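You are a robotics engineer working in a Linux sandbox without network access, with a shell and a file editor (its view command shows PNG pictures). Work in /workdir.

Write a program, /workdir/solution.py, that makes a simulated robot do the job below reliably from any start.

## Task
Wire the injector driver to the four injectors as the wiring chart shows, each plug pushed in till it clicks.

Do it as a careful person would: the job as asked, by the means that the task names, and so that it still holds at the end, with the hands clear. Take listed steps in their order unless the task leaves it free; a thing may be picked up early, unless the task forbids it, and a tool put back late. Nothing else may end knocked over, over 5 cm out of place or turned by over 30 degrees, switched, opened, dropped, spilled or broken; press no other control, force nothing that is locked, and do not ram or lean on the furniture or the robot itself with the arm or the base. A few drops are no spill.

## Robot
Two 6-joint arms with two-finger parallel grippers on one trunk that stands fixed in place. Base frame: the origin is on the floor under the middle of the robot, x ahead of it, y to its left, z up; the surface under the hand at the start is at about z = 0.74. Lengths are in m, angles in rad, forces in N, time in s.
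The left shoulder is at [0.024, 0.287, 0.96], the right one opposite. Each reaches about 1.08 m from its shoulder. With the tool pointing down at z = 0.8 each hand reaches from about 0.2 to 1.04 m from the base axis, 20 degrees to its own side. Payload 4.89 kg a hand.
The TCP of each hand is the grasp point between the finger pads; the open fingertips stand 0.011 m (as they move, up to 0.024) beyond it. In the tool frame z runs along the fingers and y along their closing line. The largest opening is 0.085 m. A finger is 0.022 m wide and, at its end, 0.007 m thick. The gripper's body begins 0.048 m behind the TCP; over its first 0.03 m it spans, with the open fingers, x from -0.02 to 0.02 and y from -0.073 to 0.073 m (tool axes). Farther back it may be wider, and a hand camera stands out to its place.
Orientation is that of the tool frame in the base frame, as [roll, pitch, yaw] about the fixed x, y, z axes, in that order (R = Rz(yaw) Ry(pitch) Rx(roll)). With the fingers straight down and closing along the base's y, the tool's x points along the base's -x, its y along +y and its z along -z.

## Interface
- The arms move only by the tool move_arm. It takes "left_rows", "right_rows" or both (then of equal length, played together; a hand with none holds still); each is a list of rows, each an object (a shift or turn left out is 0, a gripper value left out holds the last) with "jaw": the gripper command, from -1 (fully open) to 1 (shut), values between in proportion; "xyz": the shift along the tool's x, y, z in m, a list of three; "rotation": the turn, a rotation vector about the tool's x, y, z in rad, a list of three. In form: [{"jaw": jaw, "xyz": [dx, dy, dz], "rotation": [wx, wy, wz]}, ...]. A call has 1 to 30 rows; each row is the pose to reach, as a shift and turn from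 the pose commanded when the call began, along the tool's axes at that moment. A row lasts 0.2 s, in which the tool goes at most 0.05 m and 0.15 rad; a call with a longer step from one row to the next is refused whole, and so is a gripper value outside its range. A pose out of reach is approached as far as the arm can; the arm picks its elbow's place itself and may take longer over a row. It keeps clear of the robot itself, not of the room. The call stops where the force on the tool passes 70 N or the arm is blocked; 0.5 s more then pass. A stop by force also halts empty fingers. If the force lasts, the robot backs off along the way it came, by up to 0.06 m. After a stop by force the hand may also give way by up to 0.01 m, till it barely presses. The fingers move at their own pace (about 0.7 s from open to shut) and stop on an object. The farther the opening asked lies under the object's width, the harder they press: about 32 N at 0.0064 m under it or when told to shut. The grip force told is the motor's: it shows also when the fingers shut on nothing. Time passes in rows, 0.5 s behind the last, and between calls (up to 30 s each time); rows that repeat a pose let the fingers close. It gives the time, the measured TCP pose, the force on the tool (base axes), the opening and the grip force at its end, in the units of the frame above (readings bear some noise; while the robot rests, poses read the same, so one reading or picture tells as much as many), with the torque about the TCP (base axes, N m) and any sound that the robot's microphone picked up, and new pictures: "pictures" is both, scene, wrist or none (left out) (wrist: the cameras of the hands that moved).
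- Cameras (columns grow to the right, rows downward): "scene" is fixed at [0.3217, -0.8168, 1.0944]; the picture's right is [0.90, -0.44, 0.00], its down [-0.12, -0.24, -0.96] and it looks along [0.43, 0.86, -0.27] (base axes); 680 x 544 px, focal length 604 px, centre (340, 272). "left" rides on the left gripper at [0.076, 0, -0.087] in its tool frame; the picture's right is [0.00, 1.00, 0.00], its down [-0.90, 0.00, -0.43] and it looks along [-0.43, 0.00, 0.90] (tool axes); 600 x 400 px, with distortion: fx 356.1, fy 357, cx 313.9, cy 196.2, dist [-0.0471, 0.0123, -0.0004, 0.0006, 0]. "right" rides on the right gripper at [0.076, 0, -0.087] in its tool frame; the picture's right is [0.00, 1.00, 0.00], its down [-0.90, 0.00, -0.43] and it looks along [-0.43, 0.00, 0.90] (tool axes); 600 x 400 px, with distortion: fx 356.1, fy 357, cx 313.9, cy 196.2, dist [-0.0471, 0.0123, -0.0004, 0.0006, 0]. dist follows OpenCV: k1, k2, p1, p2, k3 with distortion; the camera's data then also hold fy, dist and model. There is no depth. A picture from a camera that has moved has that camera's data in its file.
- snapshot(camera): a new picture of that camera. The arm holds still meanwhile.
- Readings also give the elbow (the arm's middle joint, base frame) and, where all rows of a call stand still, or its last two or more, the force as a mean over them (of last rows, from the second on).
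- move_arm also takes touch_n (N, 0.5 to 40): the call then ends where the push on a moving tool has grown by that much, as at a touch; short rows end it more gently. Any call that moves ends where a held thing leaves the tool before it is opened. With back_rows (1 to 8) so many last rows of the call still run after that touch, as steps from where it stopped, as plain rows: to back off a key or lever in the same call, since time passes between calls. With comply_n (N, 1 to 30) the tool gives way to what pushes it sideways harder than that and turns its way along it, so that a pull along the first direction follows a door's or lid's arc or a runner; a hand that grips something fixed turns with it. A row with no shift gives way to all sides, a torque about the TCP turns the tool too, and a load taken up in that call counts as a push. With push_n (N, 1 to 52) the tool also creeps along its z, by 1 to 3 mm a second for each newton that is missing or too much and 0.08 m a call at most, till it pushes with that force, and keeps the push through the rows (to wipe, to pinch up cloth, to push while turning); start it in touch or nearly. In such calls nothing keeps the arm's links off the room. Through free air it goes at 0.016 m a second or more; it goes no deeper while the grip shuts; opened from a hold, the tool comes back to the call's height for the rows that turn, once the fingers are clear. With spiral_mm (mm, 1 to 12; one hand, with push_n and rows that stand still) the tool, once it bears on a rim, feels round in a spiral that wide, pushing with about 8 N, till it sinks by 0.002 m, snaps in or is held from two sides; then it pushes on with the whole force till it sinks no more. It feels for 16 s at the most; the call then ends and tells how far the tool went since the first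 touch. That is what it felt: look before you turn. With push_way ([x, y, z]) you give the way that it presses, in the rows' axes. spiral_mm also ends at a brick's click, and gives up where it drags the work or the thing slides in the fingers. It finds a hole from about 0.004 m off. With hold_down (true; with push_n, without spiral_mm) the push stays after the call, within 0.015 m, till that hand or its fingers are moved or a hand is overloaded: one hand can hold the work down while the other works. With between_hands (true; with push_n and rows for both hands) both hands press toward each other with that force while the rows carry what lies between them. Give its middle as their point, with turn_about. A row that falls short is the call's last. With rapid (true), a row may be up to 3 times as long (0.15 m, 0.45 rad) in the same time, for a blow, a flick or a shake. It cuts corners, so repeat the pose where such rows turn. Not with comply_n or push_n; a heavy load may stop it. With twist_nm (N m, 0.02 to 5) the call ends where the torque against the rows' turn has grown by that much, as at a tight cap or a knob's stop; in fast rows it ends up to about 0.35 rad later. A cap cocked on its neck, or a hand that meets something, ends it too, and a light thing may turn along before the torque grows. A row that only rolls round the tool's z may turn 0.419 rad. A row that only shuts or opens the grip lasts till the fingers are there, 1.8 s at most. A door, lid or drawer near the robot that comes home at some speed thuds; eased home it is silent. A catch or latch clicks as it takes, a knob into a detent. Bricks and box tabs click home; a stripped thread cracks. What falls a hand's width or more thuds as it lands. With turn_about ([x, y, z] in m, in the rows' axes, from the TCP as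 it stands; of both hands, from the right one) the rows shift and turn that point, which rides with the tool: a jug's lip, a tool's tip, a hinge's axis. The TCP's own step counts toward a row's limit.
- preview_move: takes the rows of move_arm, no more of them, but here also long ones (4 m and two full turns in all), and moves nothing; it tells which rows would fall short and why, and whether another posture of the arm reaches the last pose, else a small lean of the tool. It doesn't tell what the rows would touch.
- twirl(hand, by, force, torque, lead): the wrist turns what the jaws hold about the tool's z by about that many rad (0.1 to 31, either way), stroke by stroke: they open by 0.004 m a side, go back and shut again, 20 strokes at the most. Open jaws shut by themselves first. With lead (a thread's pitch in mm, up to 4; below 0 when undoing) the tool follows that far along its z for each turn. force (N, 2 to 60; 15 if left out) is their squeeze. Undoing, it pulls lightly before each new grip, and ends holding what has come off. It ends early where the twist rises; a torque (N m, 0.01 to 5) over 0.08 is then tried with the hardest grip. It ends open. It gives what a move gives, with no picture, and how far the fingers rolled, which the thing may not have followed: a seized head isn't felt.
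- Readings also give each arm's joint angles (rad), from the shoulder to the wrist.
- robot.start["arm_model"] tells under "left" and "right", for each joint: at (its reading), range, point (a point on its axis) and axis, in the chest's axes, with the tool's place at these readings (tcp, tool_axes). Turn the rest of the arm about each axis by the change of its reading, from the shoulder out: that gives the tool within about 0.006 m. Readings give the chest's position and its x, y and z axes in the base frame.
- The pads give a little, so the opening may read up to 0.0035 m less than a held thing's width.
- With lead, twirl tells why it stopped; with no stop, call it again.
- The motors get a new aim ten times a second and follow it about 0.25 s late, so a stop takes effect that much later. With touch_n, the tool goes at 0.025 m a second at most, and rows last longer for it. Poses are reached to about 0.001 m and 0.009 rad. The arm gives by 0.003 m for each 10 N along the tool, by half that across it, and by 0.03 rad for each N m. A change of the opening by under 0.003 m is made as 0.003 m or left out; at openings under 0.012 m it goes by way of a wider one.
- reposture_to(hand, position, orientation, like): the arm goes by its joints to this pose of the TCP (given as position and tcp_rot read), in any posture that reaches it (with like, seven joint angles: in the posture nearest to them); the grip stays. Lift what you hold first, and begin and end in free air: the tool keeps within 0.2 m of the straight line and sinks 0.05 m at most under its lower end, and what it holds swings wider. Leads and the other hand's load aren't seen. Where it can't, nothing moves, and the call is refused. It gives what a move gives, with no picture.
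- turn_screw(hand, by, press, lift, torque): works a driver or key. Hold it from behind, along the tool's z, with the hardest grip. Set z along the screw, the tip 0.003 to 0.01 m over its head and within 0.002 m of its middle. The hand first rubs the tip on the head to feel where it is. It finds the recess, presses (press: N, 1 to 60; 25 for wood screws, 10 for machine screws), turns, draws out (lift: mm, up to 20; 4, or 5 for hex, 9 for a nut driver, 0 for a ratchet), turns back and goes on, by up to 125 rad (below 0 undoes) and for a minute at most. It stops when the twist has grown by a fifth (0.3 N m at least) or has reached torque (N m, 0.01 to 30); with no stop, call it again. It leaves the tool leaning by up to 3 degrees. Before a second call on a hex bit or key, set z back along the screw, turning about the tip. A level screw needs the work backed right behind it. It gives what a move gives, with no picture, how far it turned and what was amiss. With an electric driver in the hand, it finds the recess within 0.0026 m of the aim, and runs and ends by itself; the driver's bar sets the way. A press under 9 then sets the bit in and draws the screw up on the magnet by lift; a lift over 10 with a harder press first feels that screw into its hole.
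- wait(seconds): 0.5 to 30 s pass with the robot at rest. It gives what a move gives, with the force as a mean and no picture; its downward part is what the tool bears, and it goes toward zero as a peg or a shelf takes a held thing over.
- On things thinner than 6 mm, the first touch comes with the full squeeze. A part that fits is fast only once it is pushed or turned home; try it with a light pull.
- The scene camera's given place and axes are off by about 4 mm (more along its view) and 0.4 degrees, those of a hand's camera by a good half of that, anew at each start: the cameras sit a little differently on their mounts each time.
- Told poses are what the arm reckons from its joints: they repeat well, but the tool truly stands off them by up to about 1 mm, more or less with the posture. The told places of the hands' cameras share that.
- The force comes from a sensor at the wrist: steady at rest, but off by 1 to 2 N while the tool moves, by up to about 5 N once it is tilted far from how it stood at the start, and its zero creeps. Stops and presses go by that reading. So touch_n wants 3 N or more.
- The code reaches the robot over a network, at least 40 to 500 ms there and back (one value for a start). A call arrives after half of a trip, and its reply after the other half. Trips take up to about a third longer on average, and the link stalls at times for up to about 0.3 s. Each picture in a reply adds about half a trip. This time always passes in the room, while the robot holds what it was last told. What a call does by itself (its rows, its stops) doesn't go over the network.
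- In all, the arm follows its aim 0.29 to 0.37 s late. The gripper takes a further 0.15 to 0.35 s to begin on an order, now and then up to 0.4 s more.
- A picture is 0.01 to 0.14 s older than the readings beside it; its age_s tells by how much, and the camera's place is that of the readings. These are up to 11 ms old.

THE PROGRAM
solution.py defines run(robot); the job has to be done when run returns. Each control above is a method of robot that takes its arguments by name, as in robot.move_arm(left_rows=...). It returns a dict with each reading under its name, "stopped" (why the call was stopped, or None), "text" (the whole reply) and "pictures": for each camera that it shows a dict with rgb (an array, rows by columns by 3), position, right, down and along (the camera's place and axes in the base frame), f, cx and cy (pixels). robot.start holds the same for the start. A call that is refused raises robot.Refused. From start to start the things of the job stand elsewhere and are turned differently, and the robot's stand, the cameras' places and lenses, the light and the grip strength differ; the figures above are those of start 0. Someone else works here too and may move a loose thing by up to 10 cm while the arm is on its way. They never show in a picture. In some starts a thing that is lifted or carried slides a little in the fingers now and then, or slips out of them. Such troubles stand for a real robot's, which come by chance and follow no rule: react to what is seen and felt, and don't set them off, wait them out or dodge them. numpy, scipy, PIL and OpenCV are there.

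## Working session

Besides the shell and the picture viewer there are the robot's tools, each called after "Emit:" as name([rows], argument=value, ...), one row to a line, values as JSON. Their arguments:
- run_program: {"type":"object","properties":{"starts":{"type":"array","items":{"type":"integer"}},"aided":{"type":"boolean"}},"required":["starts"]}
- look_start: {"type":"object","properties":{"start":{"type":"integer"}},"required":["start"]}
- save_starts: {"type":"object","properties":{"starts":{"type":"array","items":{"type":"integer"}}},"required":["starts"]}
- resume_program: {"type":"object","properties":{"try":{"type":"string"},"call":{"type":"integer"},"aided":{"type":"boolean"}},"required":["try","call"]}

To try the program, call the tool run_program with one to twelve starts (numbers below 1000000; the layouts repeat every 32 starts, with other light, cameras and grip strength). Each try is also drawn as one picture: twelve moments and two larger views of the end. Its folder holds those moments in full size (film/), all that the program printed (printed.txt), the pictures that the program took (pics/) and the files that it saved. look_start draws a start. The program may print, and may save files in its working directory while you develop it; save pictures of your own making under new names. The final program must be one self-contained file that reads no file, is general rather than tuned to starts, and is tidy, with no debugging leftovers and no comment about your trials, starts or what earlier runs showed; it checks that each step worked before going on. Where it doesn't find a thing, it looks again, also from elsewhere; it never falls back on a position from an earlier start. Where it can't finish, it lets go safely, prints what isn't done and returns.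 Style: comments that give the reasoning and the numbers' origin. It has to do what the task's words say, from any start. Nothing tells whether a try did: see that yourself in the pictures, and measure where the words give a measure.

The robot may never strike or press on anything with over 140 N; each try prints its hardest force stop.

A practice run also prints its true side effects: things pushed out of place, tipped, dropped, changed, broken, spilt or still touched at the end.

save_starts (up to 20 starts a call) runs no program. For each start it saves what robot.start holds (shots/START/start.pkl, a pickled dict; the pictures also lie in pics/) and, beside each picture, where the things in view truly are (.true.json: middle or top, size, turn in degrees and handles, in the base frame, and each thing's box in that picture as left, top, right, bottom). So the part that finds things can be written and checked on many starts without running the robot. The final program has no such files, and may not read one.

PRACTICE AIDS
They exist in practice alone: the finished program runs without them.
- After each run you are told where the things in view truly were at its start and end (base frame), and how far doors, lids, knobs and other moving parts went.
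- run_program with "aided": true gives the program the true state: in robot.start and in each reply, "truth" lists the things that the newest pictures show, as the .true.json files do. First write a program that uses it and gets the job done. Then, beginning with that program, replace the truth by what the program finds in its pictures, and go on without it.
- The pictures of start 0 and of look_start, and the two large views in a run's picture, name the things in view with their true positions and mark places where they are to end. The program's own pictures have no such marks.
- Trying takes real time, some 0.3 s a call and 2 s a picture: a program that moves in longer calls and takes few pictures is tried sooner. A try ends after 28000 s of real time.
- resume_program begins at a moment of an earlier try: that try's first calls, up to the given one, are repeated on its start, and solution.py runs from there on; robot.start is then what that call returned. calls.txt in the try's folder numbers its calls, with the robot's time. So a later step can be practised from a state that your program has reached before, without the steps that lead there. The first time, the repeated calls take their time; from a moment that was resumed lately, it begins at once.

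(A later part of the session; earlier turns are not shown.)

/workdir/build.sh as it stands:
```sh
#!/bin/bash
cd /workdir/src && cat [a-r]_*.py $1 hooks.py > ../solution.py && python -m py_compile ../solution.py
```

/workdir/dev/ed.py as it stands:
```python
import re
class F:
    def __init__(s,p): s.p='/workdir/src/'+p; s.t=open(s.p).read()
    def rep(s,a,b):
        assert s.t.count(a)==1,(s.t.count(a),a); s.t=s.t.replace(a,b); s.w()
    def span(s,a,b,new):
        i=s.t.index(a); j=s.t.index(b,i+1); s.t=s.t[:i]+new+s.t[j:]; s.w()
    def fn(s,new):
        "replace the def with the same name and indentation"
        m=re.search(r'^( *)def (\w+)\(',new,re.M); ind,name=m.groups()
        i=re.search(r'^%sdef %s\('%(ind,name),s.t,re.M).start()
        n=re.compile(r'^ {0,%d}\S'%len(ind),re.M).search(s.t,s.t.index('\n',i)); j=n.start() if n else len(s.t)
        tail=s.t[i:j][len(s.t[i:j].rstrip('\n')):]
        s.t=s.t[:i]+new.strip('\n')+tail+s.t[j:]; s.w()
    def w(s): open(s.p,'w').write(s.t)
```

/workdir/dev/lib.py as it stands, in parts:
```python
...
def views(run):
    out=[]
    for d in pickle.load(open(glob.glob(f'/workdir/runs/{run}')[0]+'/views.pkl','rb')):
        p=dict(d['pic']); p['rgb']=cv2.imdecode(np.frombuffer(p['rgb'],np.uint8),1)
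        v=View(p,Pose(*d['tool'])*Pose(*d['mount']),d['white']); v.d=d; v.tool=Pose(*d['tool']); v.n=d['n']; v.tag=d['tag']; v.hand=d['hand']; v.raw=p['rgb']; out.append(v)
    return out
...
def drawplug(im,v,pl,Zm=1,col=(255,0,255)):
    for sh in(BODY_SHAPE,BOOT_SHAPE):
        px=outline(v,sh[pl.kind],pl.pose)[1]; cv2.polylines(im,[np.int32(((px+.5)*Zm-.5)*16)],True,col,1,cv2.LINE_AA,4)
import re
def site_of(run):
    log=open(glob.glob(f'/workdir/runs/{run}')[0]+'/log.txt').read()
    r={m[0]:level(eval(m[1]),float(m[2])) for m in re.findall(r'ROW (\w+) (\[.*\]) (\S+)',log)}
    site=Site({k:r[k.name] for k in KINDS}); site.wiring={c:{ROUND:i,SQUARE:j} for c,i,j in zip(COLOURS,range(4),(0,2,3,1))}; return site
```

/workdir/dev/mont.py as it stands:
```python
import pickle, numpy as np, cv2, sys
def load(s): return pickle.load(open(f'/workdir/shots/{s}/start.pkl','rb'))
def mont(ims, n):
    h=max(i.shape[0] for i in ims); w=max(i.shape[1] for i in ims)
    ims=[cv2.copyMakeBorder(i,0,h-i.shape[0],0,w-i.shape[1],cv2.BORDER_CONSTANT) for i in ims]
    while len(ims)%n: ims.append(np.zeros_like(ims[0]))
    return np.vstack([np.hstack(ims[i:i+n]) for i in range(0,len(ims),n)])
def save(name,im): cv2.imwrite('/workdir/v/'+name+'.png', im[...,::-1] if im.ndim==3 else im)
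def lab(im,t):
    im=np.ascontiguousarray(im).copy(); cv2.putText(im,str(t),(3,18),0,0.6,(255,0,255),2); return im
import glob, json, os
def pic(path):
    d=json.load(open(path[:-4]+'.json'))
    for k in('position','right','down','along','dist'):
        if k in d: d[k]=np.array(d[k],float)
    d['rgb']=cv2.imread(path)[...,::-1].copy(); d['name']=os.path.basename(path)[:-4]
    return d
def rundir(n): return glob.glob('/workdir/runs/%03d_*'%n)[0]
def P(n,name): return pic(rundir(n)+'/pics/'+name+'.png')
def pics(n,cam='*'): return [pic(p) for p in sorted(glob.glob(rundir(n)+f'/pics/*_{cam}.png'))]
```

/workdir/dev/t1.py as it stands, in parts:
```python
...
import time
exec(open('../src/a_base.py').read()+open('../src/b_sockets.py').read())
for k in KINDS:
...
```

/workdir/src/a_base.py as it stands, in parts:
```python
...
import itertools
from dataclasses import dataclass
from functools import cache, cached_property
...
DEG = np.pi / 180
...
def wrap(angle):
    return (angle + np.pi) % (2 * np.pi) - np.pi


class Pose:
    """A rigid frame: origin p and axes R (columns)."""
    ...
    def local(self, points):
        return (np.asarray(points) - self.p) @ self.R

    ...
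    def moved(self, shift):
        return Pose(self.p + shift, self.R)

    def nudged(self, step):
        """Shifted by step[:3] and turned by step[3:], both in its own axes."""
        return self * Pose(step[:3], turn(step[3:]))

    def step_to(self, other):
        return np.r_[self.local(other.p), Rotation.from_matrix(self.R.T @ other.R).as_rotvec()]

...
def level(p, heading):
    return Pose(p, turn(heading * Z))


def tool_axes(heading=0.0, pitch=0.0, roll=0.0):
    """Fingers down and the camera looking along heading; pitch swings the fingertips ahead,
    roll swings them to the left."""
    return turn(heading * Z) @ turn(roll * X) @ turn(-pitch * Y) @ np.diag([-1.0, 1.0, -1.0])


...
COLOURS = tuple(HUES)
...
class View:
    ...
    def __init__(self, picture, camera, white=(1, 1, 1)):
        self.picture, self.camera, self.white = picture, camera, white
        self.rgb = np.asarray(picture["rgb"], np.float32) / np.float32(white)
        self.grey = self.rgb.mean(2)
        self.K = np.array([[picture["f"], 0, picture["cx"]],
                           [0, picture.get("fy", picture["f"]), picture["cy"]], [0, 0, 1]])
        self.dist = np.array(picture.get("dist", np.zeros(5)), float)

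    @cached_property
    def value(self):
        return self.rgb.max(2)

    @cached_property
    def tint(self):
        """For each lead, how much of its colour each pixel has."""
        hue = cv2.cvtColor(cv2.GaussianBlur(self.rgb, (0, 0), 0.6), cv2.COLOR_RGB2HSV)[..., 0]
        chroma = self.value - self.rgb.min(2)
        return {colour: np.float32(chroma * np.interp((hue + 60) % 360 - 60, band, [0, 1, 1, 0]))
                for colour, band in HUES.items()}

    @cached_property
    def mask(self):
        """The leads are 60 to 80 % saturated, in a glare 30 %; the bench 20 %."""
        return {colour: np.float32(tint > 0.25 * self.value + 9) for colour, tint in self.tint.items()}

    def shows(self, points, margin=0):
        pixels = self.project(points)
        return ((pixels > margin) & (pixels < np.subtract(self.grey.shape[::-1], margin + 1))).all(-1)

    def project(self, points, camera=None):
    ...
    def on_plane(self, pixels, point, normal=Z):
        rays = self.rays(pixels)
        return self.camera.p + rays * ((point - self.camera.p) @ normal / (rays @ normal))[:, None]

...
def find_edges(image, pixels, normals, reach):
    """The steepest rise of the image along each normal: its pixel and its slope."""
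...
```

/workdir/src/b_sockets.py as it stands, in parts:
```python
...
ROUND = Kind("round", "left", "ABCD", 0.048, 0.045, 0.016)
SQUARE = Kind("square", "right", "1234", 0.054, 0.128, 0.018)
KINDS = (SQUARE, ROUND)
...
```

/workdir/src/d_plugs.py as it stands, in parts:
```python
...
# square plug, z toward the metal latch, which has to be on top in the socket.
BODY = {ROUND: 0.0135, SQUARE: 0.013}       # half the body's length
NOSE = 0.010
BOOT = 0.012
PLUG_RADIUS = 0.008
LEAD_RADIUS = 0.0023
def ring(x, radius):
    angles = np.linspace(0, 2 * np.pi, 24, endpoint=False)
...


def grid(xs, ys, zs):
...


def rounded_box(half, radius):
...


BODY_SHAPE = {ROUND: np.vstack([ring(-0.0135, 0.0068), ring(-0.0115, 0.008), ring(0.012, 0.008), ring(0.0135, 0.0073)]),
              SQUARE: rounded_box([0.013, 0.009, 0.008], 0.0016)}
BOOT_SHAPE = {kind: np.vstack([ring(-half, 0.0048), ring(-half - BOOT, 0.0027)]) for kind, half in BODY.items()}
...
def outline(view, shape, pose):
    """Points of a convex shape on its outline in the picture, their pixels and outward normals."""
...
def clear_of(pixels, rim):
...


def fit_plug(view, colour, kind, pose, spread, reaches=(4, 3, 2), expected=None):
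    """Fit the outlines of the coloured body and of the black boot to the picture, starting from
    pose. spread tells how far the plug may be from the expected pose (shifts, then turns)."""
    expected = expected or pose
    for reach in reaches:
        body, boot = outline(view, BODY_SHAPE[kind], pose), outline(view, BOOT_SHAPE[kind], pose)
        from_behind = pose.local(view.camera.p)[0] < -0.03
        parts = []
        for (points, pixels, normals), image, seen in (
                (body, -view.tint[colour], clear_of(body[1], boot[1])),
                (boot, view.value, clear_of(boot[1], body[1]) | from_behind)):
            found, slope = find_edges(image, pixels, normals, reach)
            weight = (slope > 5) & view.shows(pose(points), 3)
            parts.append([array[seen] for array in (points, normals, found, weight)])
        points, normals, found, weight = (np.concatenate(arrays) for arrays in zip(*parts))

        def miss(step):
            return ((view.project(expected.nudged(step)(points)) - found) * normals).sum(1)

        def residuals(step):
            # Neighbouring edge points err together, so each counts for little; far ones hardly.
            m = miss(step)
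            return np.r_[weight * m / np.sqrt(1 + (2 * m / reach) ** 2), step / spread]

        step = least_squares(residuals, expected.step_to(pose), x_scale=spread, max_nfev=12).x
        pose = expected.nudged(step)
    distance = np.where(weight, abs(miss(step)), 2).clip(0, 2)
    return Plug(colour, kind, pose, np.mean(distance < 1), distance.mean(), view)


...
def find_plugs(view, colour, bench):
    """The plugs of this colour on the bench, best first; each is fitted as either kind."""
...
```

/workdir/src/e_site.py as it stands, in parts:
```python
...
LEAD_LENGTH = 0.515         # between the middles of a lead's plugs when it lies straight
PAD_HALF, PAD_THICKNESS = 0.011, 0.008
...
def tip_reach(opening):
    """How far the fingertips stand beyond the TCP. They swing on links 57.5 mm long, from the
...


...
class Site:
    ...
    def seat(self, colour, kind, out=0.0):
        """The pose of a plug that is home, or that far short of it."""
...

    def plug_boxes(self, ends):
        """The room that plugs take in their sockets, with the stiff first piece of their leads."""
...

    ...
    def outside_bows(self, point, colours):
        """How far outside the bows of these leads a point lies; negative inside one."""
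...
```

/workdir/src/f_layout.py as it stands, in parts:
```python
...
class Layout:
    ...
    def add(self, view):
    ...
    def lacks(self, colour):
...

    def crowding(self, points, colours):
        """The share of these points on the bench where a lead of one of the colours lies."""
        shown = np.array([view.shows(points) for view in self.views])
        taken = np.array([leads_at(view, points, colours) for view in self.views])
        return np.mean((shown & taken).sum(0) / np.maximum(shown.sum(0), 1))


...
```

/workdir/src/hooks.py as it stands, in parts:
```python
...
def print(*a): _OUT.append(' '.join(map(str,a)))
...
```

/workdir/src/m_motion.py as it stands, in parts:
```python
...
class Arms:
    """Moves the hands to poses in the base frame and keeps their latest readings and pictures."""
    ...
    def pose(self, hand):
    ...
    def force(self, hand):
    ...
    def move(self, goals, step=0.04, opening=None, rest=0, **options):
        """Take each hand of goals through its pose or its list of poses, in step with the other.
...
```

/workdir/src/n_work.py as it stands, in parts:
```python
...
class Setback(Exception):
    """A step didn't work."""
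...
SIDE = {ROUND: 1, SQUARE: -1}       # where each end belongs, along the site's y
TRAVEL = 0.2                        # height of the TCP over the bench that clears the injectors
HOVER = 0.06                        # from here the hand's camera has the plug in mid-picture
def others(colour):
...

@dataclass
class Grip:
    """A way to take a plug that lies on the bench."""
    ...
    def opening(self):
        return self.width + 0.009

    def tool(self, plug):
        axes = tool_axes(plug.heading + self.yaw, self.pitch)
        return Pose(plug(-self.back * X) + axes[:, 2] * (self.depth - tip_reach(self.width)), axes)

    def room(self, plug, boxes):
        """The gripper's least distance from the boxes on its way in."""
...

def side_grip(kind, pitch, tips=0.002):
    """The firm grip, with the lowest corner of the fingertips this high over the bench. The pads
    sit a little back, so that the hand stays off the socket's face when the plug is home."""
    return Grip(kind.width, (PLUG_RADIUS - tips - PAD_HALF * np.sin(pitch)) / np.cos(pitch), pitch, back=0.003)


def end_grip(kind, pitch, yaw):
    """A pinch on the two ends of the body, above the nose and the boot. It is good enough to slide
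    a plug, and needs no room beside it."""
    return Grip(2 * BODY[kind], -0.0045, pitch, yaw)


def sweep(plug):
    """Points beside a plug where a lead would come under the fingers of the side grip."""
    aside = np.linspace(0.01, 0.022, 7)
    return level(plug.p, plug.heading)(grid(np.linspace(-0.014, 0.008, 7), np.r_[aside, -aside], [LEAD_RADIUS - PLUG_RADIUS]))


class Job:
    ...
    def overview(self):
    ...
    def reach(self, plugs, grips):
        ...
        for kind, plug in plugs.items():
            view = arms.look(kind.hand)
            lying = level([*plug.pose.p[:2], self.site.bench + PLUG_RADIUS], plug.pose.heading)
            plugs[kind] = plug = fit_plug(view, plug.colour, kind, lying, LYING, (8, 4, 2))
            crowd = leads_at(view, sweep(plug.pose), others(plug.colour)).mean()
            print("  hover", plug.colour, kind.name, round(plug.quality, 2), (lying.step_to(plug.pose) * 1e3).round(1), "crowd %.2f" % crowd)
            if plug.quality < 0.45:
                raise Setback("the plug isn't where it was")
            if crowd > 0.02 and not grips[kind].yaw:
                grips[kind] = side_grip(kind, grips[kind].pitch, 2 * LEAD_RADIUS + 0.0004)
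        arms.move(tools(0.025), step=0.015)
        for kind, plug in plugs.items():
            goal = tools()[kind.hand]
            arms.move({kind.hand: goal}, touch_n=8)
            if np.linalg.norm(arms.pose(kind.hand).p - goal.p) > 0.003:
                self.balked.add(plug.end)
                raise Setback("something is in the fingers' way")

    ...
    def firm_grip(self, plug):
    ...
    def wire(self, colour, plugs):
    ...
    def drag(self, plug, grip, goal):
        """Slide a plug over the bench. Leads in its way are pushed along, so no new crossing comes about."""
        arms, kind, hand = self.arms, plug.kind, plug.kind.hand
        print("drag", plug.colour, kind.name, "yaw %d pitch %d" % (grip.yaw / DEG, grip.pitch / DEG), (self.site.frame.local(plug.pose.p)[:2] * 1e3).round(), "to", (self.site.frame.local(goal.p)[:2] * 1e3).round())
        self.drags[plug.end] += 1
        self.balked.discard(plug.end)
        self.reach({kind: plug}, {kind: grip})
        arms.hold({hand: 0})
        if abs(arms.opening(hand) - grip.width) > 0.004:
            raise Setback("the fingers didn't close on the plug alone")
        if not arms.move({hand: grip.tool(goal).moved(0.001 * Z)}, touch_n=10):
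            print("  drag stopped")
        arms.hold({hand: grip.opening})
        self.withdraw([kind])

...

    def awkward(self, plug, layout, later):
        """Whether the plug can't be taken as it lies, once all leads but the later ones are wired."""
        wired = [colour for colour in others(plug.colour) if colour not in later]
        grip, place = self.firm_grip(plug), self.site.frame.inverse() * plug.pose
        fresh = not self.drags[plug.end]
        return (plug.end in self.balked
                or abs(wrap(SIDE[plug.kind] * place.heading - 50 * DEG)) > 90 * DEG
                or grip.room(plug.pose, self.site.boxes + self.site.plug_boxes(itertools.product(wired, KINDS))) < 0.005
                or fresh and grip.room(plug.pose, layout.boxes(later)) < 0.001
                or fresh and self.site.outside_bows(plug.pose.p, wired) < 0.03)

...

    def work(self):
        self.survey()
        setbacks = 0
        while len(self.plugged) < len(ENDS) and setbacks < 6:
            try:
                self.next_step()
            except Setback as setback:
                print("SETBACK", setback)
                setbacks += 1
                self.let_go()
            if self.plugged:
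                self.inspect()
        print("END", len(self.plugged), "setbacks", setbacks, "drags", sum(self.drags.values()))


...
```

```bash
cd /workdir; sed -n '/#66 /,/#126 /p' runs/011_start1/log.txt | grep -v 'look_from' | tr -s ' ' | cut -c1-190 | grep -v '^ #\(8[4-9]\|9[0-9]\) '; grep 'over\|lies' runs/011_start1/log.txt | head -15 | tr -s ' '
```

```text
 over {('red', 'green'): 2, ('red', 'blue'): 2, ('green', 'red'): 4, ('green', 'blue'): 4}
 lies red square [-171. -110.] -88 q0.94 True round [-70. 354.] 38 q0.86 False
 lies yellow square [-253. -242.] -89 q0.98 True round [-259. 273.] 90 q0.85 False
 lies green square [-108. -210.] -81 q1.00 True round [-167. 288.] 59 q1.00 False
 lies blue square [-108. -306.] -81 q0.95 True round [-180. 205.] 91 q0.97 False
 order ('green', 'red', 'yellow', 'blue') 6
 #67 t124 reach | r [756.8 -276.3 827.2] e[0.5 0.2 0.4] a4 F[0.0 0.0 -0.2] w26.8 | l [695.3 215.8 827.1] e[0.1 0.5 0.3] a2 F[0.4 0.0 -0.3] w25.2
 #68 [view 28 right reach]
 hover green square 0.9 [ 0.1 -0.7 0.3 -2.5 -5.8 -0.5] crowd 0.15
 #69 [view 29 left reach]
 hover green round 0.87 [-1. 0.4 -0.1 0.8 20.6 -7.8] crowd 0.16
 #70 t127 reach | r [756.1 -276.9 795.3] e[0.4 -0.3 0.2] a4 F[-0.5 0.1 0.4] w26.8 | l [694.9 215.3 795.4] e[0.6 0.6 0.6] a1 F[0.3 0.5 0.6] w25.2
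 #71 t129 reach | r [756.1 -276.8 770.6] e[0.4 -0.2 0.5] a4 F[-0.8 -0.1 0.3] w26.8
 #72 t131 reach | l [694.7 215.2 770.2] e[0.4 0.5 0.4] a1 F[-0.3 -0.1 0.2] w25.2
 #73 t133 take | r [756.0 -276.8 770.6] e[0.3 -0.2 0.5] a4 F[-0.7 -0.1 0.1] w17.9 | l [694.7 215.2 770.3] e[0.4 0.5 0.5] a2 F[-0.2 -0.1 0.4] w16.1
 #74 t134 bring | r [755.8 -274.0 800.8] e[0.2 -0.2 0.2] a0 F[-0.6 -0.2 -0.2] w17.9 | l [695.5 213.3 801.0] e[0.4 1.1 0.7] a0 F[-0.3 0.0 -0.6] w16.1
 #75 t136 bring | r [756.4 -278.8 832.6] e[-0.0 0.3 0.3] a4 F[-0.7 -0.1 -0.4] w17.9 | l [696.5 217.8 832.7] e[0.6 0.7 0.3] a4 F[-0.3 -0.5 -0.4] w16.1
 #76 t138 bring | r [745.0 -319.7 832.8] e[0.3 -0.1 0.5] a5 F[-0.7 0.4 -0.3] w17.9 | l [744.5 181.2 832.6] e[0.4 0.9 0.2] a6 F[-0.4 0.1 -0.8] w16.1
 #77 t140 bring | r [744.8 -319.6 932.8] e[0.1 -0.0 0.5] a5 F[-0.5 -0.4 0.0] w17.9 | l [744.6 181.2 932.3] e[0.5 0.9 -0.1] a6 F[-0.1 -0.3 -0.9] w16.1
 #78 t144 bring | r [781.7 -291.2 932.1] e[-0.1 -0.2 -0.2] a3 F[-1.0 -0.2 -0.3] w17.9 | l [782.1 49.5 912.8] e[0.2 0.5 0.4] a7 F[-0.3 0.2 -0.1] w16.1
 #79 t145 bring | r [789.2 -291.0 930.8] e[0.3 -0.1 0.1] a4 F[-0.7 -0.2 0.1] w17.9
 #80 t147 bring | r [827.3 -290.7 891.0] e[0.4 0.2 0.3] a5 F[-0.4 0.1 -0.2] w17.9
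 #81 [view 30 right sight_held]
 held green square 0.75 [ 0.4 -0.2 -0.4 8.1 -13.8 -8.3] True was [-2.8, -0.0, 21.6] grip 29.3
 socket 0.98 [-0. -0. -0.2]
 #82 t149 bring | r [834.6 -290.2 891.4] e[-0.3 0.3 0.3] a4 F[-0.7 -0.1 0.1] w17.9
 #83 t150 bring | r [841.2 -290.6 891.0] e[-0.7 -0.1 -0.1] a6 F[-3.3 -0.1 -0.2] w17.9
 in [ 0.4 -0.2 -0.4 -0.6 10.2 -5.4] 9 heard: snap
 tug [ 0.1 0. -0.2] [ 2.8 0.6 -1.2] true [-2.7, -0.1, 21.5]
 held green round 0.71 [-0. -0.1 -0. -0.4 41.7 2.8] False was [-2.4, 0.0, 21.7] grip 29.6
 socket 0.97 [0. 0.2 0.4]
 in [-8.2 0.4 -1.4 3.2 10.7 -0.3] 14 
 #100 t177 bring | l [839.4 55.7 805.0] e[-1.0 0.1 -0.4] a4 F[-5.4 -1.1 -0.3] w16.1
 #101 t179 bring | l [839.6 55.7 805.0] e[-2.8 0.1 -0.4] a9 F[-8.7 -0.3 -0.9] w15.6
 #102 t180 bring | l [841.5 55.9 803.3] e[-2.9 0.3 -2.1] a12 F[-10.2 -0.5 -1.8] w15.1
 #103 t182 bring | l [841.8 55.9 803.4] e[-4.6 0.3 -2.0] a18 F[-16.3 0.2 0.4] w15.1
 #104 t184 bring | l [842.0 55.9 803.6] e[-6.4 0.3 -1.8] a21 F[-20.3 0.4 0.3] w15.1
 #105 t185 bring | l [842.9 55.7 803.9] e[-7.5 0.1 -1.5] a26 F[-25.7 1.8 1.0] w15.1
 in [-5.1 0.2 -3. 5.2 25.7 -0.2] 25 
 #106 t187 bring | l [833.4 56.4 805.7] e[0.0 0.8 0.3] a4 F[-0.1 0.0 -0.4] w14.8
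 #107 t188 bring | l [833.6 56.3 808.9] e[0.2 0.7 0.5] a3 F[-0.4 -0.3 -0.8] w14.8
 #108 t190 bring | l [839.7 56.0 808.9] e[-0.7 0.4 0.5] a5 F[-3.2 -0.7 -0.2] w14.8
 #109 t192 bring | l [840.5 55.8 807.6] e[-1.9 0.2 -0.8] a7 F[-6.8 -1.8 -1.6] w14.8
 #110 t193 bring | l [840.9 55.7 807.2] e[-3.5 0.1 -1.2] a12 F[-12.6 -0.6 -0.6] w14.8
 in [-6.8 0.2 0.3 3.2 11.7 -0.3] 12 
 #111 t195 bring | l [833.5 56.1 809.2] e[0.1 0.5 0.8] a4 F[-0.1 -0.2 -0.2] w14.8
 #112 t196 bring | l [833.8 56.2 803.6] e[0.4 0.6 -0.3] a4 F[-0.4 -0.3 0.0] w14.8
 #113 t198 bring | l [839.8 56.2 804.4] e[-0.6 0.6 0.5] a2 F[-3.0 -0.3 0.8] w14.8
 #114 t199 bring | l [841.1 55.8 804.8] e[-1.3 0.2 0.9] a4 F[-6.2 -1.3 1.6] w14.8
 #115 t201 bring | l [841.7 55.8 805.2] e[-2.7 0.2 1.3] a9 F[-12.6 0.1 4.1] w14.8
 #116 t202 bring | l [842.2 55.8 805.4] e[-4.2 0.2 1.5] a12 F[-17.7 0.6 5.2] w14.8
 #117 t204 bring | l [842.5 55.5 805.4] e[-5.9 -0.1 1.5] a17 F[-21.3 2.2 5.4] w14.8
 #118 t206 bring | l [842.9 55.4 805.5] e[-7.5 -0.2 1.6] a21 F[-25.2 2.4 5.7] w14.8
 in [-4.9 -0.1 -1.4 5.2 20.7 1.8] 25 
 #119 t207 bring | l [833.9 56.1 803.3] e[0.5 0.5 -0.6] a4 F[0.3 -0.2 0.0] w14.3
 #120 t208 bring | l [834.1 56.0 809.9] e[0.7 0.4 0.0] a4 F[-0.5 -0.2 -0.7] w14.3
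 #121 t210 bring | l [839.4 56.3 809.6] e[-1.0 0.7 -0.3] a6 F[-4.7 -0.5 -0.1] w14.3
 #122 t212 bring | l [840.2 55.5 808.9] e[-2.2 -0.1 -1.0] a10 F[-9.3 -0.2 -0.5] w14.3
 #123 t213 bring | l [841.3 55.9 808.3] e[-3.1 0.3 -1.6] a9 F[-12.4 0.0 -0.1] w13.3
 #124 t214 bring | l [845.0 56.5 809.7] e[-1.4 0.9 -0.2] a4 F[-0.9 0.3 -0.3] w0.0 !! stopped in row 1 (left hand): the held thing left the tool; the commanded pose is now the measured one
SETBACK the round plug isn't properly in the fingers
 #125 t216 let_go | r [780.6 -409.6 1013.8] e[0.0 0.2 0.1] a4 F[-0.5 -0.1 -0.2] w34.1 | l [845.0 56.5 809.9] e[0.0 0.0 0.2] a0 F[-0.8 0.1 -0.3] w28.1
 #126 t219 withdraw | r [780.8 -409.3 1013.6] e[0.2 0.5 -0.1] a4 F[-0.7 0.4 0.2] w34.1 | l [779.5 270.6 1012.9] e[-0.3 0.4 -0.8] a5 F[-0.4 -0.4 0.0] w28.1
 over {('green', 'red'): 4, ('green', 'blue'): 3}
 lies red square [-130. -143.] -91 q1.00 True round [-67. 367.] 82 q0.86 False
 lies yellow square [-252. -242.] -89 q0.96 True round [-259. 273.] 90 q0.84 False
 lies green square [ -45. -215.] -92 q1.00 True round [-136. 267.] 73 q0.96 False
 lies blue square [ -83. -352.] -96 q0.86 True round [-30. 161.] 84 q1.00 False
 hover green square 0.98 [ -0.6 -0.5 0.1 6. 1.5 -15.5] crowd 0.17
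 over {('green', 'red'): 5, ('green', 'blue'): 4, ('blue', 'green'): 2}
 lies red square [-136. -142.] -98 q1.00 True round [-67. 368.] 82 q0.85 False
 lies yellow square [-253. -242.] -89 q1.00 True round [-258. 273.] 90 q0.85 False
 lies green square [-125. -236.] -97 q0.99 True round [-138. 270.] 76 q0.93 False
 lies blue square [ -88. -348.] -62 q0.88 True round [-31. 142.] 75 q1.00 False
 hover red square 0.93 [ 0.2 0.4 -0.6 17.6 9.1 5.5] crowd 0.14
 over {('green', 'red'): 4, ('green', 'blue'): 4, ('blue', 'green'): 2}
 lies red square [-184. -161.] -95 q1.00 True round [-70. 340.] 85 q0.84 False
 lies yellow square [-253. -241.] -89 q0.99 True round [-259. 273.] 90 q0.85 False
```

```bash
cd /workdir/dev && cat > t10.py <<'E'
from lib import *
import lib
from scipy.optimize import minimize
data={k:[] for k in KINDS}
for run in ['010_start9','011_start7','011_start0','011_start1']:
    V=views(run); site=site_of(run); L=open(f'/workdir/runs/{run}/log.txt').read().split('\n')
    for a,b in zip(L,L[1:]):
        m=re.search(r'view (\d+) ',a); n=re.match(r'  (hover|held) (\w+) (\w+)',b)
        if m and n:
            v=V[int(m[1])]; k=ROUND if n[3]=='round' else SQUARE; c=n[2]
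            if n[1]=='held':
                was=np.array(eval(re.search(r'was (\[.*\])',b)[1]))/1e3; p=level(v.tool(was),0)
            else:
                f=find_plugs(v,c,site.bench)
                if not f: continue
                p=f[0][k].pose; p=level([*p.p[:2],site.bench+.008],p.heading)
            sp=np.array([.003,.003,1e-5,1e-4,1e-4,.05]); p=fit_plug(v,c,k,p,sp).pose
            data[k].append((n[1],v,c,p))
def shape(k,g):
    g=g/1e3
    if k is ROUND: body=np.vstack([ring(-g[0],g[1]),ring(-g[0]+.0014,g[2]),ring(g[0]-.0014,g[2]),ring(g[0],g[1])])
    else: body=rounded_box([g[0],g[2],.008],g[1])
    return body,np.vstack([ring(-g[0],g[3]),ring(-g[0]-g[4],g[5])])
for k,g in((ROUND,np.array([13.3,6.9,8,4.8,12,2.7])),(SQUARE,np.array([13,1.6,9,4.8,12,2.7]))):
    for it in range(3):
        H=np.eye(6)*1.;B=np.zeros(6); BODY_SHAPE[k],BOOT_SHAPE[k]=shape(k,g); mis=[]
        for t,v,c,p in data[k]:
            pl=fit_plug(v,c,k,p,sp,(2,)); p=pl.pose; mis.append(pl.misfit)
            body,boot=outline(v,BODY_SHAPE[k],p),outline(v,BOOT_SHAPE[k],p); E=[]
            for j,((pts,px,n),im,seen) in enumerate(((body,-v.tint[c],clear_of(body[1],boot[1])),(boot,v.value,clear_of(boot[1],body[1])|(p.local(v.camera.p)[0]<-.03)))):
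                f,sl=find_edges(im,px,n,2); ok=seen&(sl>5)&(abs(((f-px)*n).sum(1))<1.5)
                if t=='held' and j==0: ok&=abs(n[:,0])<.8
                E.append((f[ok],n[ok]))
            def r(z):
                S=shape(k,z[3:]); q=p.nudged(np.array([z[0],z[1],0,0,0,z[2]*20])/1e3)
                return np.concatenate([(v.project(q(s))@n.T).max(0)-(f*n).sum(1) for s,(f,n) in zip(S,E)])
            z=np.r_[0,0,0,g]; r0=r(z); J=np.array([(r(z+.01*e)-r0)/.01 for e in np.eye(9)]).T
            A=J[:,3:]-J[:,:3]@np.linalg.lstsq(J[:,:3],J[:,3:],rcond=None)[0]; H+=A.T@A; B-=A.T@r0
        g=g+np.linalg.solve(H,B); print(k.name,g.round(2),np.mean(mis).round(3),len(mis))
    BODY_SHAPE[k],BOOT_SHAPE[k]=shape(k,g)
    for T in('hover','held'):
        D=np.array([p.step_to(fit_plug(v,c,k,p,np.array([.003,.001,.003,.01,.2,.02]),(5,3,2)).pose) for t,v,c,p in data[k] if t==T])*1e3
        print(T,D.mean(0).round(1),D.std(0).round(1))
E
python t10.py
cat > ../src/t_touch.py <<'E'
def run(robot):
    arms=Arms(robot); out=[]
    for w in (0.025,):
      for pitch in (0,10,20,30,-45):
        P=lambda z:Pose([0.68,0.42,z],tool_axes(0,pitch*DEG))
        z0=0.74+tip_reach(w)*np.cos(pitch*DEG)+0.011*abs(np.sin(pitch*DEG))
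        arms.move({'left':[P(0.85),P(z0+0.002)]},opening={'left':w},rest=3); f0=arms.force('left')
        arms.move({'left':P(z0-0.004)},step=0.002,rest=3); out.append((pitch,round(1e3*(arms.pose('left').p[2]-z0),1),round((arms.force('left')-f0)[2])))
    print(np.array(out).tolist())
E
../build.sh t_touch.py
```

```text
round [13.07  7.06  8.06  4.75 12.4   2.81] 0.658 33
round [12.92  7.21  8.07  4.69 12.51  2.95] 0.629 33
round [12.82  7.34  8.05  4.67 12.47  3.01] 0.617 33
hover [ 0.1  0.1  0.6 -0.1 40.   0.5] [ 1.4  0.2  2.5  0.2 32.4  2.5]
held [  0.5   0.1  -0.7  -1.  -33.4   5. ] [ 0.2  0.1  0.4  0.4 23.7  5.3]
square [13.03  1.85  8.95  4.76 12.12  2.87] 0.582 36
square [13.04  1.86  8.95  4.77 12.23  2.92] 0.509 36
square [13.04  1.86  8.95  4.78 12.26  2.95] 0.498 36
hover [-0.1  0.   0.3 -0.1 42.7 -1.3] [ 0.7  0.2  1.4  1.2 75.7  6.1]
held [  0.5   0.1  -0.5   3.1 -15.3   3.4] [ 0.3  0.1  0.4  2.2 14.2  4.3]
```

Emit:
run_program(starts=[0], aided=true)

```text
start 0: the program ran to its end; ended at 27 s after 10 calls; force stops 0; side effects: none; picture: runs/012_start0/film.png
truly, at the start (base frame, m): red injector lead middle [0.679, 0.026, 0.744]; red round plug middle [0.598, 0.265, 0.748], turned 12.0 degrees; red square plug middle [0.715, -0.212, 0.748], turned 164.0 degrees; yellow injector lead middle [0.595, -0.088, 0.743]; yellow round plug middle [0.603, 0.17, 0.748], turned -2.0 degrees; yellow square plug middle [0.586, -0.344, 0.748], turned 178.0 degrees; green injector lead middle [0.786, -0.007, 0.743]; green round plug middle [0.784, 0.251, 0.748], turned 0.0 degrees; green square plug middle [0.787, -0.264, 0.748], turned -180.0 degrees; blue injector lead middle [0.672, 0.023, 0.743]; blue round plug middle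 [0.7, 0.279, 0.748], turned -7.0 degrees; blue square plug middle [0.639, -0.232, 0.748], turned 173.0 degrees
truly, at the end (base frame, m): red injector lead middle [0.679, 0.026, 0.744]; red round plug middle [0.598, 0.265, 0.748], turned 12.0 degrees; red square plug middle [0.715, -0.212, 0.748], turned 164.0 degrees; yellow injector lead middle [0.595, -0.088, 0.743]; yellow round plug middle [0.603, 0.17, 0.748], turned -2.0 degrees; yellow square plug middle [0.586, -0.344, 0.748], turned 178.0 degrees; green injector lead middle [0.786, -0.007, 0.743]; green round plug middle [0.784, 0.251, 0.748], turned 0.0 degrees; green square plug middle [0.787, -0.264, 0.748], turned -180.0 degrees; blue injector lead middle [0.672, 0.023, 0.743]; blue round plug middle [0.7, 0.279, 0.748], turned -7.0 degrees; blue square plug middle [0.639, -0.232, 0.748], turned 173.0 degrees; yellow inlet cap middle [0.733, 0.515, 0.749], turned -90.0 degrees; red outlet cap middle [0.675, 0.57, 0.752], turned -90.0 degrees; red outlet cap middle [0.733, 0.57, 0.752], turned -90.0 degrees; brass restrictor middle [0.808, 0.539, 0.757], turned -90.0 degrees
[[0.0, 0.2, 9.0], [10.0, 0.1, 9.0], [20.0, 0.1, 8.0], [30.0, 0.1, 10.0], [-45.0, -0.0, 11.0]] | cpu 0
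```

```bash
cd /workdir/dev && rm ../src/t_touch.py && python - <<'E'
from ed import F
f=F('d_plugs.py')
f.rep("BODY = {ROUND: 0.0135, SQUARE: 0.013}       # half the body's length","BODY = 0.013        # half the body's length")
f.rep("BOOT = 0.012","BOOT = 0.0123")
f.span("BODY_SHAPE = ","@dataclass",'''BODY_SHAPE = {ROUND: np.vstack([ring(-BODY, 0.0071), ring(-0.0116, 0.008), ring(0.0116, 0.008), ring(BODY, 0.0071)]),
              SQUARE: rounded_box([BODY, 0.009, 0.008], 0.0018)}
BOOT_SHAPE = np.vstack([ring(-BODY, 0.00475), ring(-BODY - BOOT, 0.0029)])


''')
f.rep("BOOT_SHAPE[kind]","BOOT_SHAPE")
f=F('e_site.py'); f.rep("BODY[kind]","BODY")
f=F('f_layout.py')
f.fn('''    def crowding(self, points, colours):
        """How far each point is from the nearest lead of these colours, seen from above."""
        return np.min([self.traces[colour].query(points[..., :2], distance_upper_bound=0.06)[0] for colour in colours]
                      + [np.full(points.shape[:-1], 0.06)], 0)
''')
f.rep("    def crowding(self, points, colours):",'''    @cached_property
    def traces(self):
        traces = {}
        for colour in self.colours:
            points = [np.zeros((0, 3))]
            for view in self.views:
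                pixels = np.argwhere(cv2.erode(view.mask[colour], np.ones((3, 3))))[:, ::-1]
                if len(pixels):
                    points.append(view.on_plane(pixels, (self.site.bench + LEAD_RADIUS) * Z))
            traces[colour] = cKDTree(np.unique(np.round(np.vstack(points)[:, :2] / 0.002), axis=0) * 0.002)
        return traces

    def gap(self, points, colours):''')
f=F('n_work.py')
f.rep("2 * BODY[kind]","2 * BODY"); f.rep("tips=0.002","tips=0.001"); f.rep("self.width + 0.009","self.width + 0.008")
f.rep("np.linspace(0.01, 0.022, 7)","np.linspace(0.01, 0.019, 5)")
f.rep('''            if crowd > 0.02 and not grips[kind].yaw:
                grips[kind] = side_grip(kind, grips[kind].pitch, 2 * LEAD_RADIUS + 0.0004)
''','''            if crowd > 0.02 and grips[kind] == self.firm_grip(plug):
                if kind is SQUARE:      # its flat sides hold in a grip that stays above the other lead
                    grips[kind] = side_grip(kind, grips[kind].pitch, 2 * LEAD_RADIUS + 0.0004)
                elif self.drags[plug.end] < 2:
                    self.balked.add(plug.end)
                    raise Setback("another lead lies against the plug")
''')
f.rep('''        if not arms.move({hand: grip.tool(goal).moved(0.001 * Z)}, touch_n=10):
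            print("  drag stopped")
''','''        if not arms.move({hand: [arms.aim[hand].moved(0.016 * Z), grip.tool(goal).moved(0.016 * Z), grip.tool(goal).moved(0.001 * Z)]}, touch_n=8):
            print("  drag stopped")
''')
f.span("    def awkward(","    def work(",'''    def has_room(self, plug, pose, wired):
        """Whether the hand could take the plug in this pose, once these leads are wired."""
        boxes = self.site.boxes + self.site.plug_boxes(self.plugged | set(itertools.product(wired, KINDS)))
        heading = wrap(pose.heading - self.site.frame.heading)
        return -60 * DEG < SIDE[plug.kind] * heading < 140 * DEG and self.firm_grip(plug).room(pose, boxes) > 0.004

    def awkward(self, plug, layout, wired):
        """Whether the plug has to be shifted to be taken after these leads."""
        later = [colour for colour in others(plug.colour) if colour not in wired]
        hemmed_in = (self.firm_grip(plug).room(plug.pose, layout.boxes(later)) < 0.001
                     or plug.kind is ROUND and layout.gap(sweep(plug.pose), later).min() < 0.002
                     or self.site.outside_bows(plug.pose.p, wired) < 0.025)
        return plug.end in self.balked or not self.has_room(plug, plug.pose, wired) or hemmed_in and not self.drags[plug.end]

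    def loose_grip(self, plug, layout):
        """The best grip to shift a plug by; None if the hand has no room."""
        fixed = self.site.boxes + self.site.plug_boxes(self.plugged)
        loose = layout.boxes(colour for colour in layout.colours if colour != plug.colour)
        grips = [end_grip(pitch * DEG, yaw * DEG, short) for short in (0, 0.007) for pitch in (10, 20, 30, 0, -15, 40) for yaw in (-90, 90)]
        grips += [boot_grip(pitch * DEG) for pitch in (0, 15, 30)]
        return next((grip for grip in grips
                     if abs(wrap(plug.pose.heading + grip.yaw - self.site.frame.heading)) < 120 * DEG
                     and grip.room(plug.pose, fixed) > 0.003 and grip.room(plug.pose, loose) > 0.001), None)

    def free_place(self, plug, layout, wired, around):
        """Where to shift a plug, and at what cost (as a length): not far, clear of the leads around
        it, and so that neither end of its lead will lie under a wired one."""
        site, side, start = self.site, SIDE[plug.kind], plug.pose.p
        places = site.frame(grid(np.arange(-0.24, -0.075, 0.01), side * np.arange(0.08, 0.4, 0.015), [PLUG_RADIUS]))
        paths = np.linspace(start, places, 40)
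        way = np.linalg.norm(places - start, axis=1)
        cost = way + (way < 0.015) + 20 * (0.03 - layout.gap(places, around)).clip(0)
        cost += 20 * (0.02 - layout.gap(places - 0.03 * side * site.frame.R[:, 1], around)).clip(0)
        for colour in around:       # to cross a lead that lies on top elsewhere would twist the two
            cost += (layout.gap(paths, [colour]).min(0) < 0.004) * (0.4 if layout.over[colour, plug.colour] else 0.06)
            for other in layout.plugs[colour].values():
                cost += 10 * (0.04 - np.linalg.norm(places - other.pose.p, axis=1)).clip(0)
        ends = [places]
        mate = layout.plugs[plug.colour].get(MATE[plug.kind])
        if mate:
            span = np.linalg.norm(mate.pose.p - places, axis=1)
            ends.append(places + (mate.pose.p - places) * (LEAD_LENGTH / span).clip(0, 1)[:, None])
            cost += (LEAD_LENGTH - 0.01 - span).clip(0) + (span - LEAD_LENGTH).clip(0)
        else:
            span = np.linalg.norm(site.seat(plug.colour, MATE[plug.kind]).p - places, axis=1)
            cost += 50 * (span - 0.88 * LEAD_LENGTH).clip(0)
        cost += 10 * sum((0.04 - np.array([site.outside_bows(p, wired) for p in end])).clip(0) for end in ends)
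        for i in cost.argsort():
            pose = level(places[i], site.frame.heading + side * np.pi / 2)
            if self.has_room(plug, pose.moved(0.008 * site.frame.R[:, 0]), wired):
                break
        return cost[i], pose

    def plan(self, layout):
        """The lead to wire next, and the plugs to shift before that, with their new places. Upper
        leads go before those under them; among such orders the one with the least shifting wins."""
        done = [colour for colour in COLOURS if colour not in layout.colours]
        awkward, free_place = cache(self.awkward), cache(self.free_place)

        def weigh(order):
            cost, shifts = 0, []
            for i, colour in enumerate(order):
                wired, later = frozenset([*done, *order[:i]]), order[i + 1:]
                cost += sum(layout.over[upper, colour] for upper in later)
                cost += 10 * len(later) if layout.lacks(colour) else 3 * i * (len(layout.plugs[colour]) == 1)
                for plug in layout.plugs[colour].values():
                    if awkward(plug, layout, wired):
                        # It can wait for its own turn, unless a bow would keep the hand from it.
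                        due = next(k for k in range(i + 1) if k == i
                                   or self.site.outside_bows(plug.pose.p, [order[k]]) < 0.02 + plug.kind.height / 2)
                        length, place = free_place(plug, layout, wired, frozenset(order[due:]) - {colour})
                        cost += 0.05 + length
                        shifts += [(plug, place)] * (due == 0)
            return cost, order, shifts

        cost, order, shifts = min(map(weigh, itertools.permutations(layout.colours)), key=lambda plan: plan[0])
        print("  order", order, round(cost, 2), len(shifts))
        return order[0], shifts

    def next_step(self):
        layout = self.overview()
        colour, shifts = self.plan(layout)
        for plug, place in shifts:
            grip = self.loose_grip(plug, layout)
            if grip and self.drags[plug.end] < 4:
                return self.drag(plug, grip, place)
            print("NOGRIP", plug.colour, plug.kind.name)
        if layout.lacks(colour) or any(plug.colour == colour for plug, _ in shifts):
            raise RuntimeError("stuck " + colour)
        self.wire(colour, layout.plugs[colour])

''')
f.rep("TRAVEL = 0.2 ","MATE = {ROUND: SQUARE, SQUARE: ROUND}\nTRAVEL = 0.2 ")
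f.fn('''def end_grip(pitch, yaw, short=0.0):
    """A pinch on the two ends of the body, above the nose and the boot. It is good enough to shift
    a plug, and needs no room beside it."""
    return Grip(2 * BODY, -0.0045, pitch, yaw, short)


def boot_grip(pitch):
    """For shifting a plug whose body lies too close to something."""
    return replace(side_grip(ROUND, pitch), width=0.009, back=BODY + PAD_HALF + 0.002)
''')
f.rep("plug(-self.back * X) + axes","level(plug.p, plug.heading + self.yaw)(-self.back * X) + axes")
F('a_base.py').rep("import dataclass","import dataclass, replace")
E
sed -i 's/for sh in(BODY_SHAPE,BOOT_SHAPE)/for sh in(BODY_SHAPE[pl.kind],BOOT_SHAPE)/; s/sh\[pl.kind\],pl.pose/sh,pl.pose/' lib.py
cat > sm.sh <<'E'
#!/bin/bash
for d in $(ls -dv /workdir/runs/$1_start*); do echo "== $(basename $d) $(grep 'pitch \[' $d/log.txt | tr -d ' ') $(grep -o 'grip [0-9.]*' $d/log.txt | head -1) misses $(grep '^  in ' $d/log.txt | grep -vc snap)"; grep '^[a-zA-Z]\|!! [^h]\|heard: [^s]' $d/log.txt | sed 's/|.*!!/!!/' | tr -s ' ' | cut -c1-130 | head -${2:-12}; done
E
chmod +x sm.sh; ../build.sh
```

```text
(no output)
```

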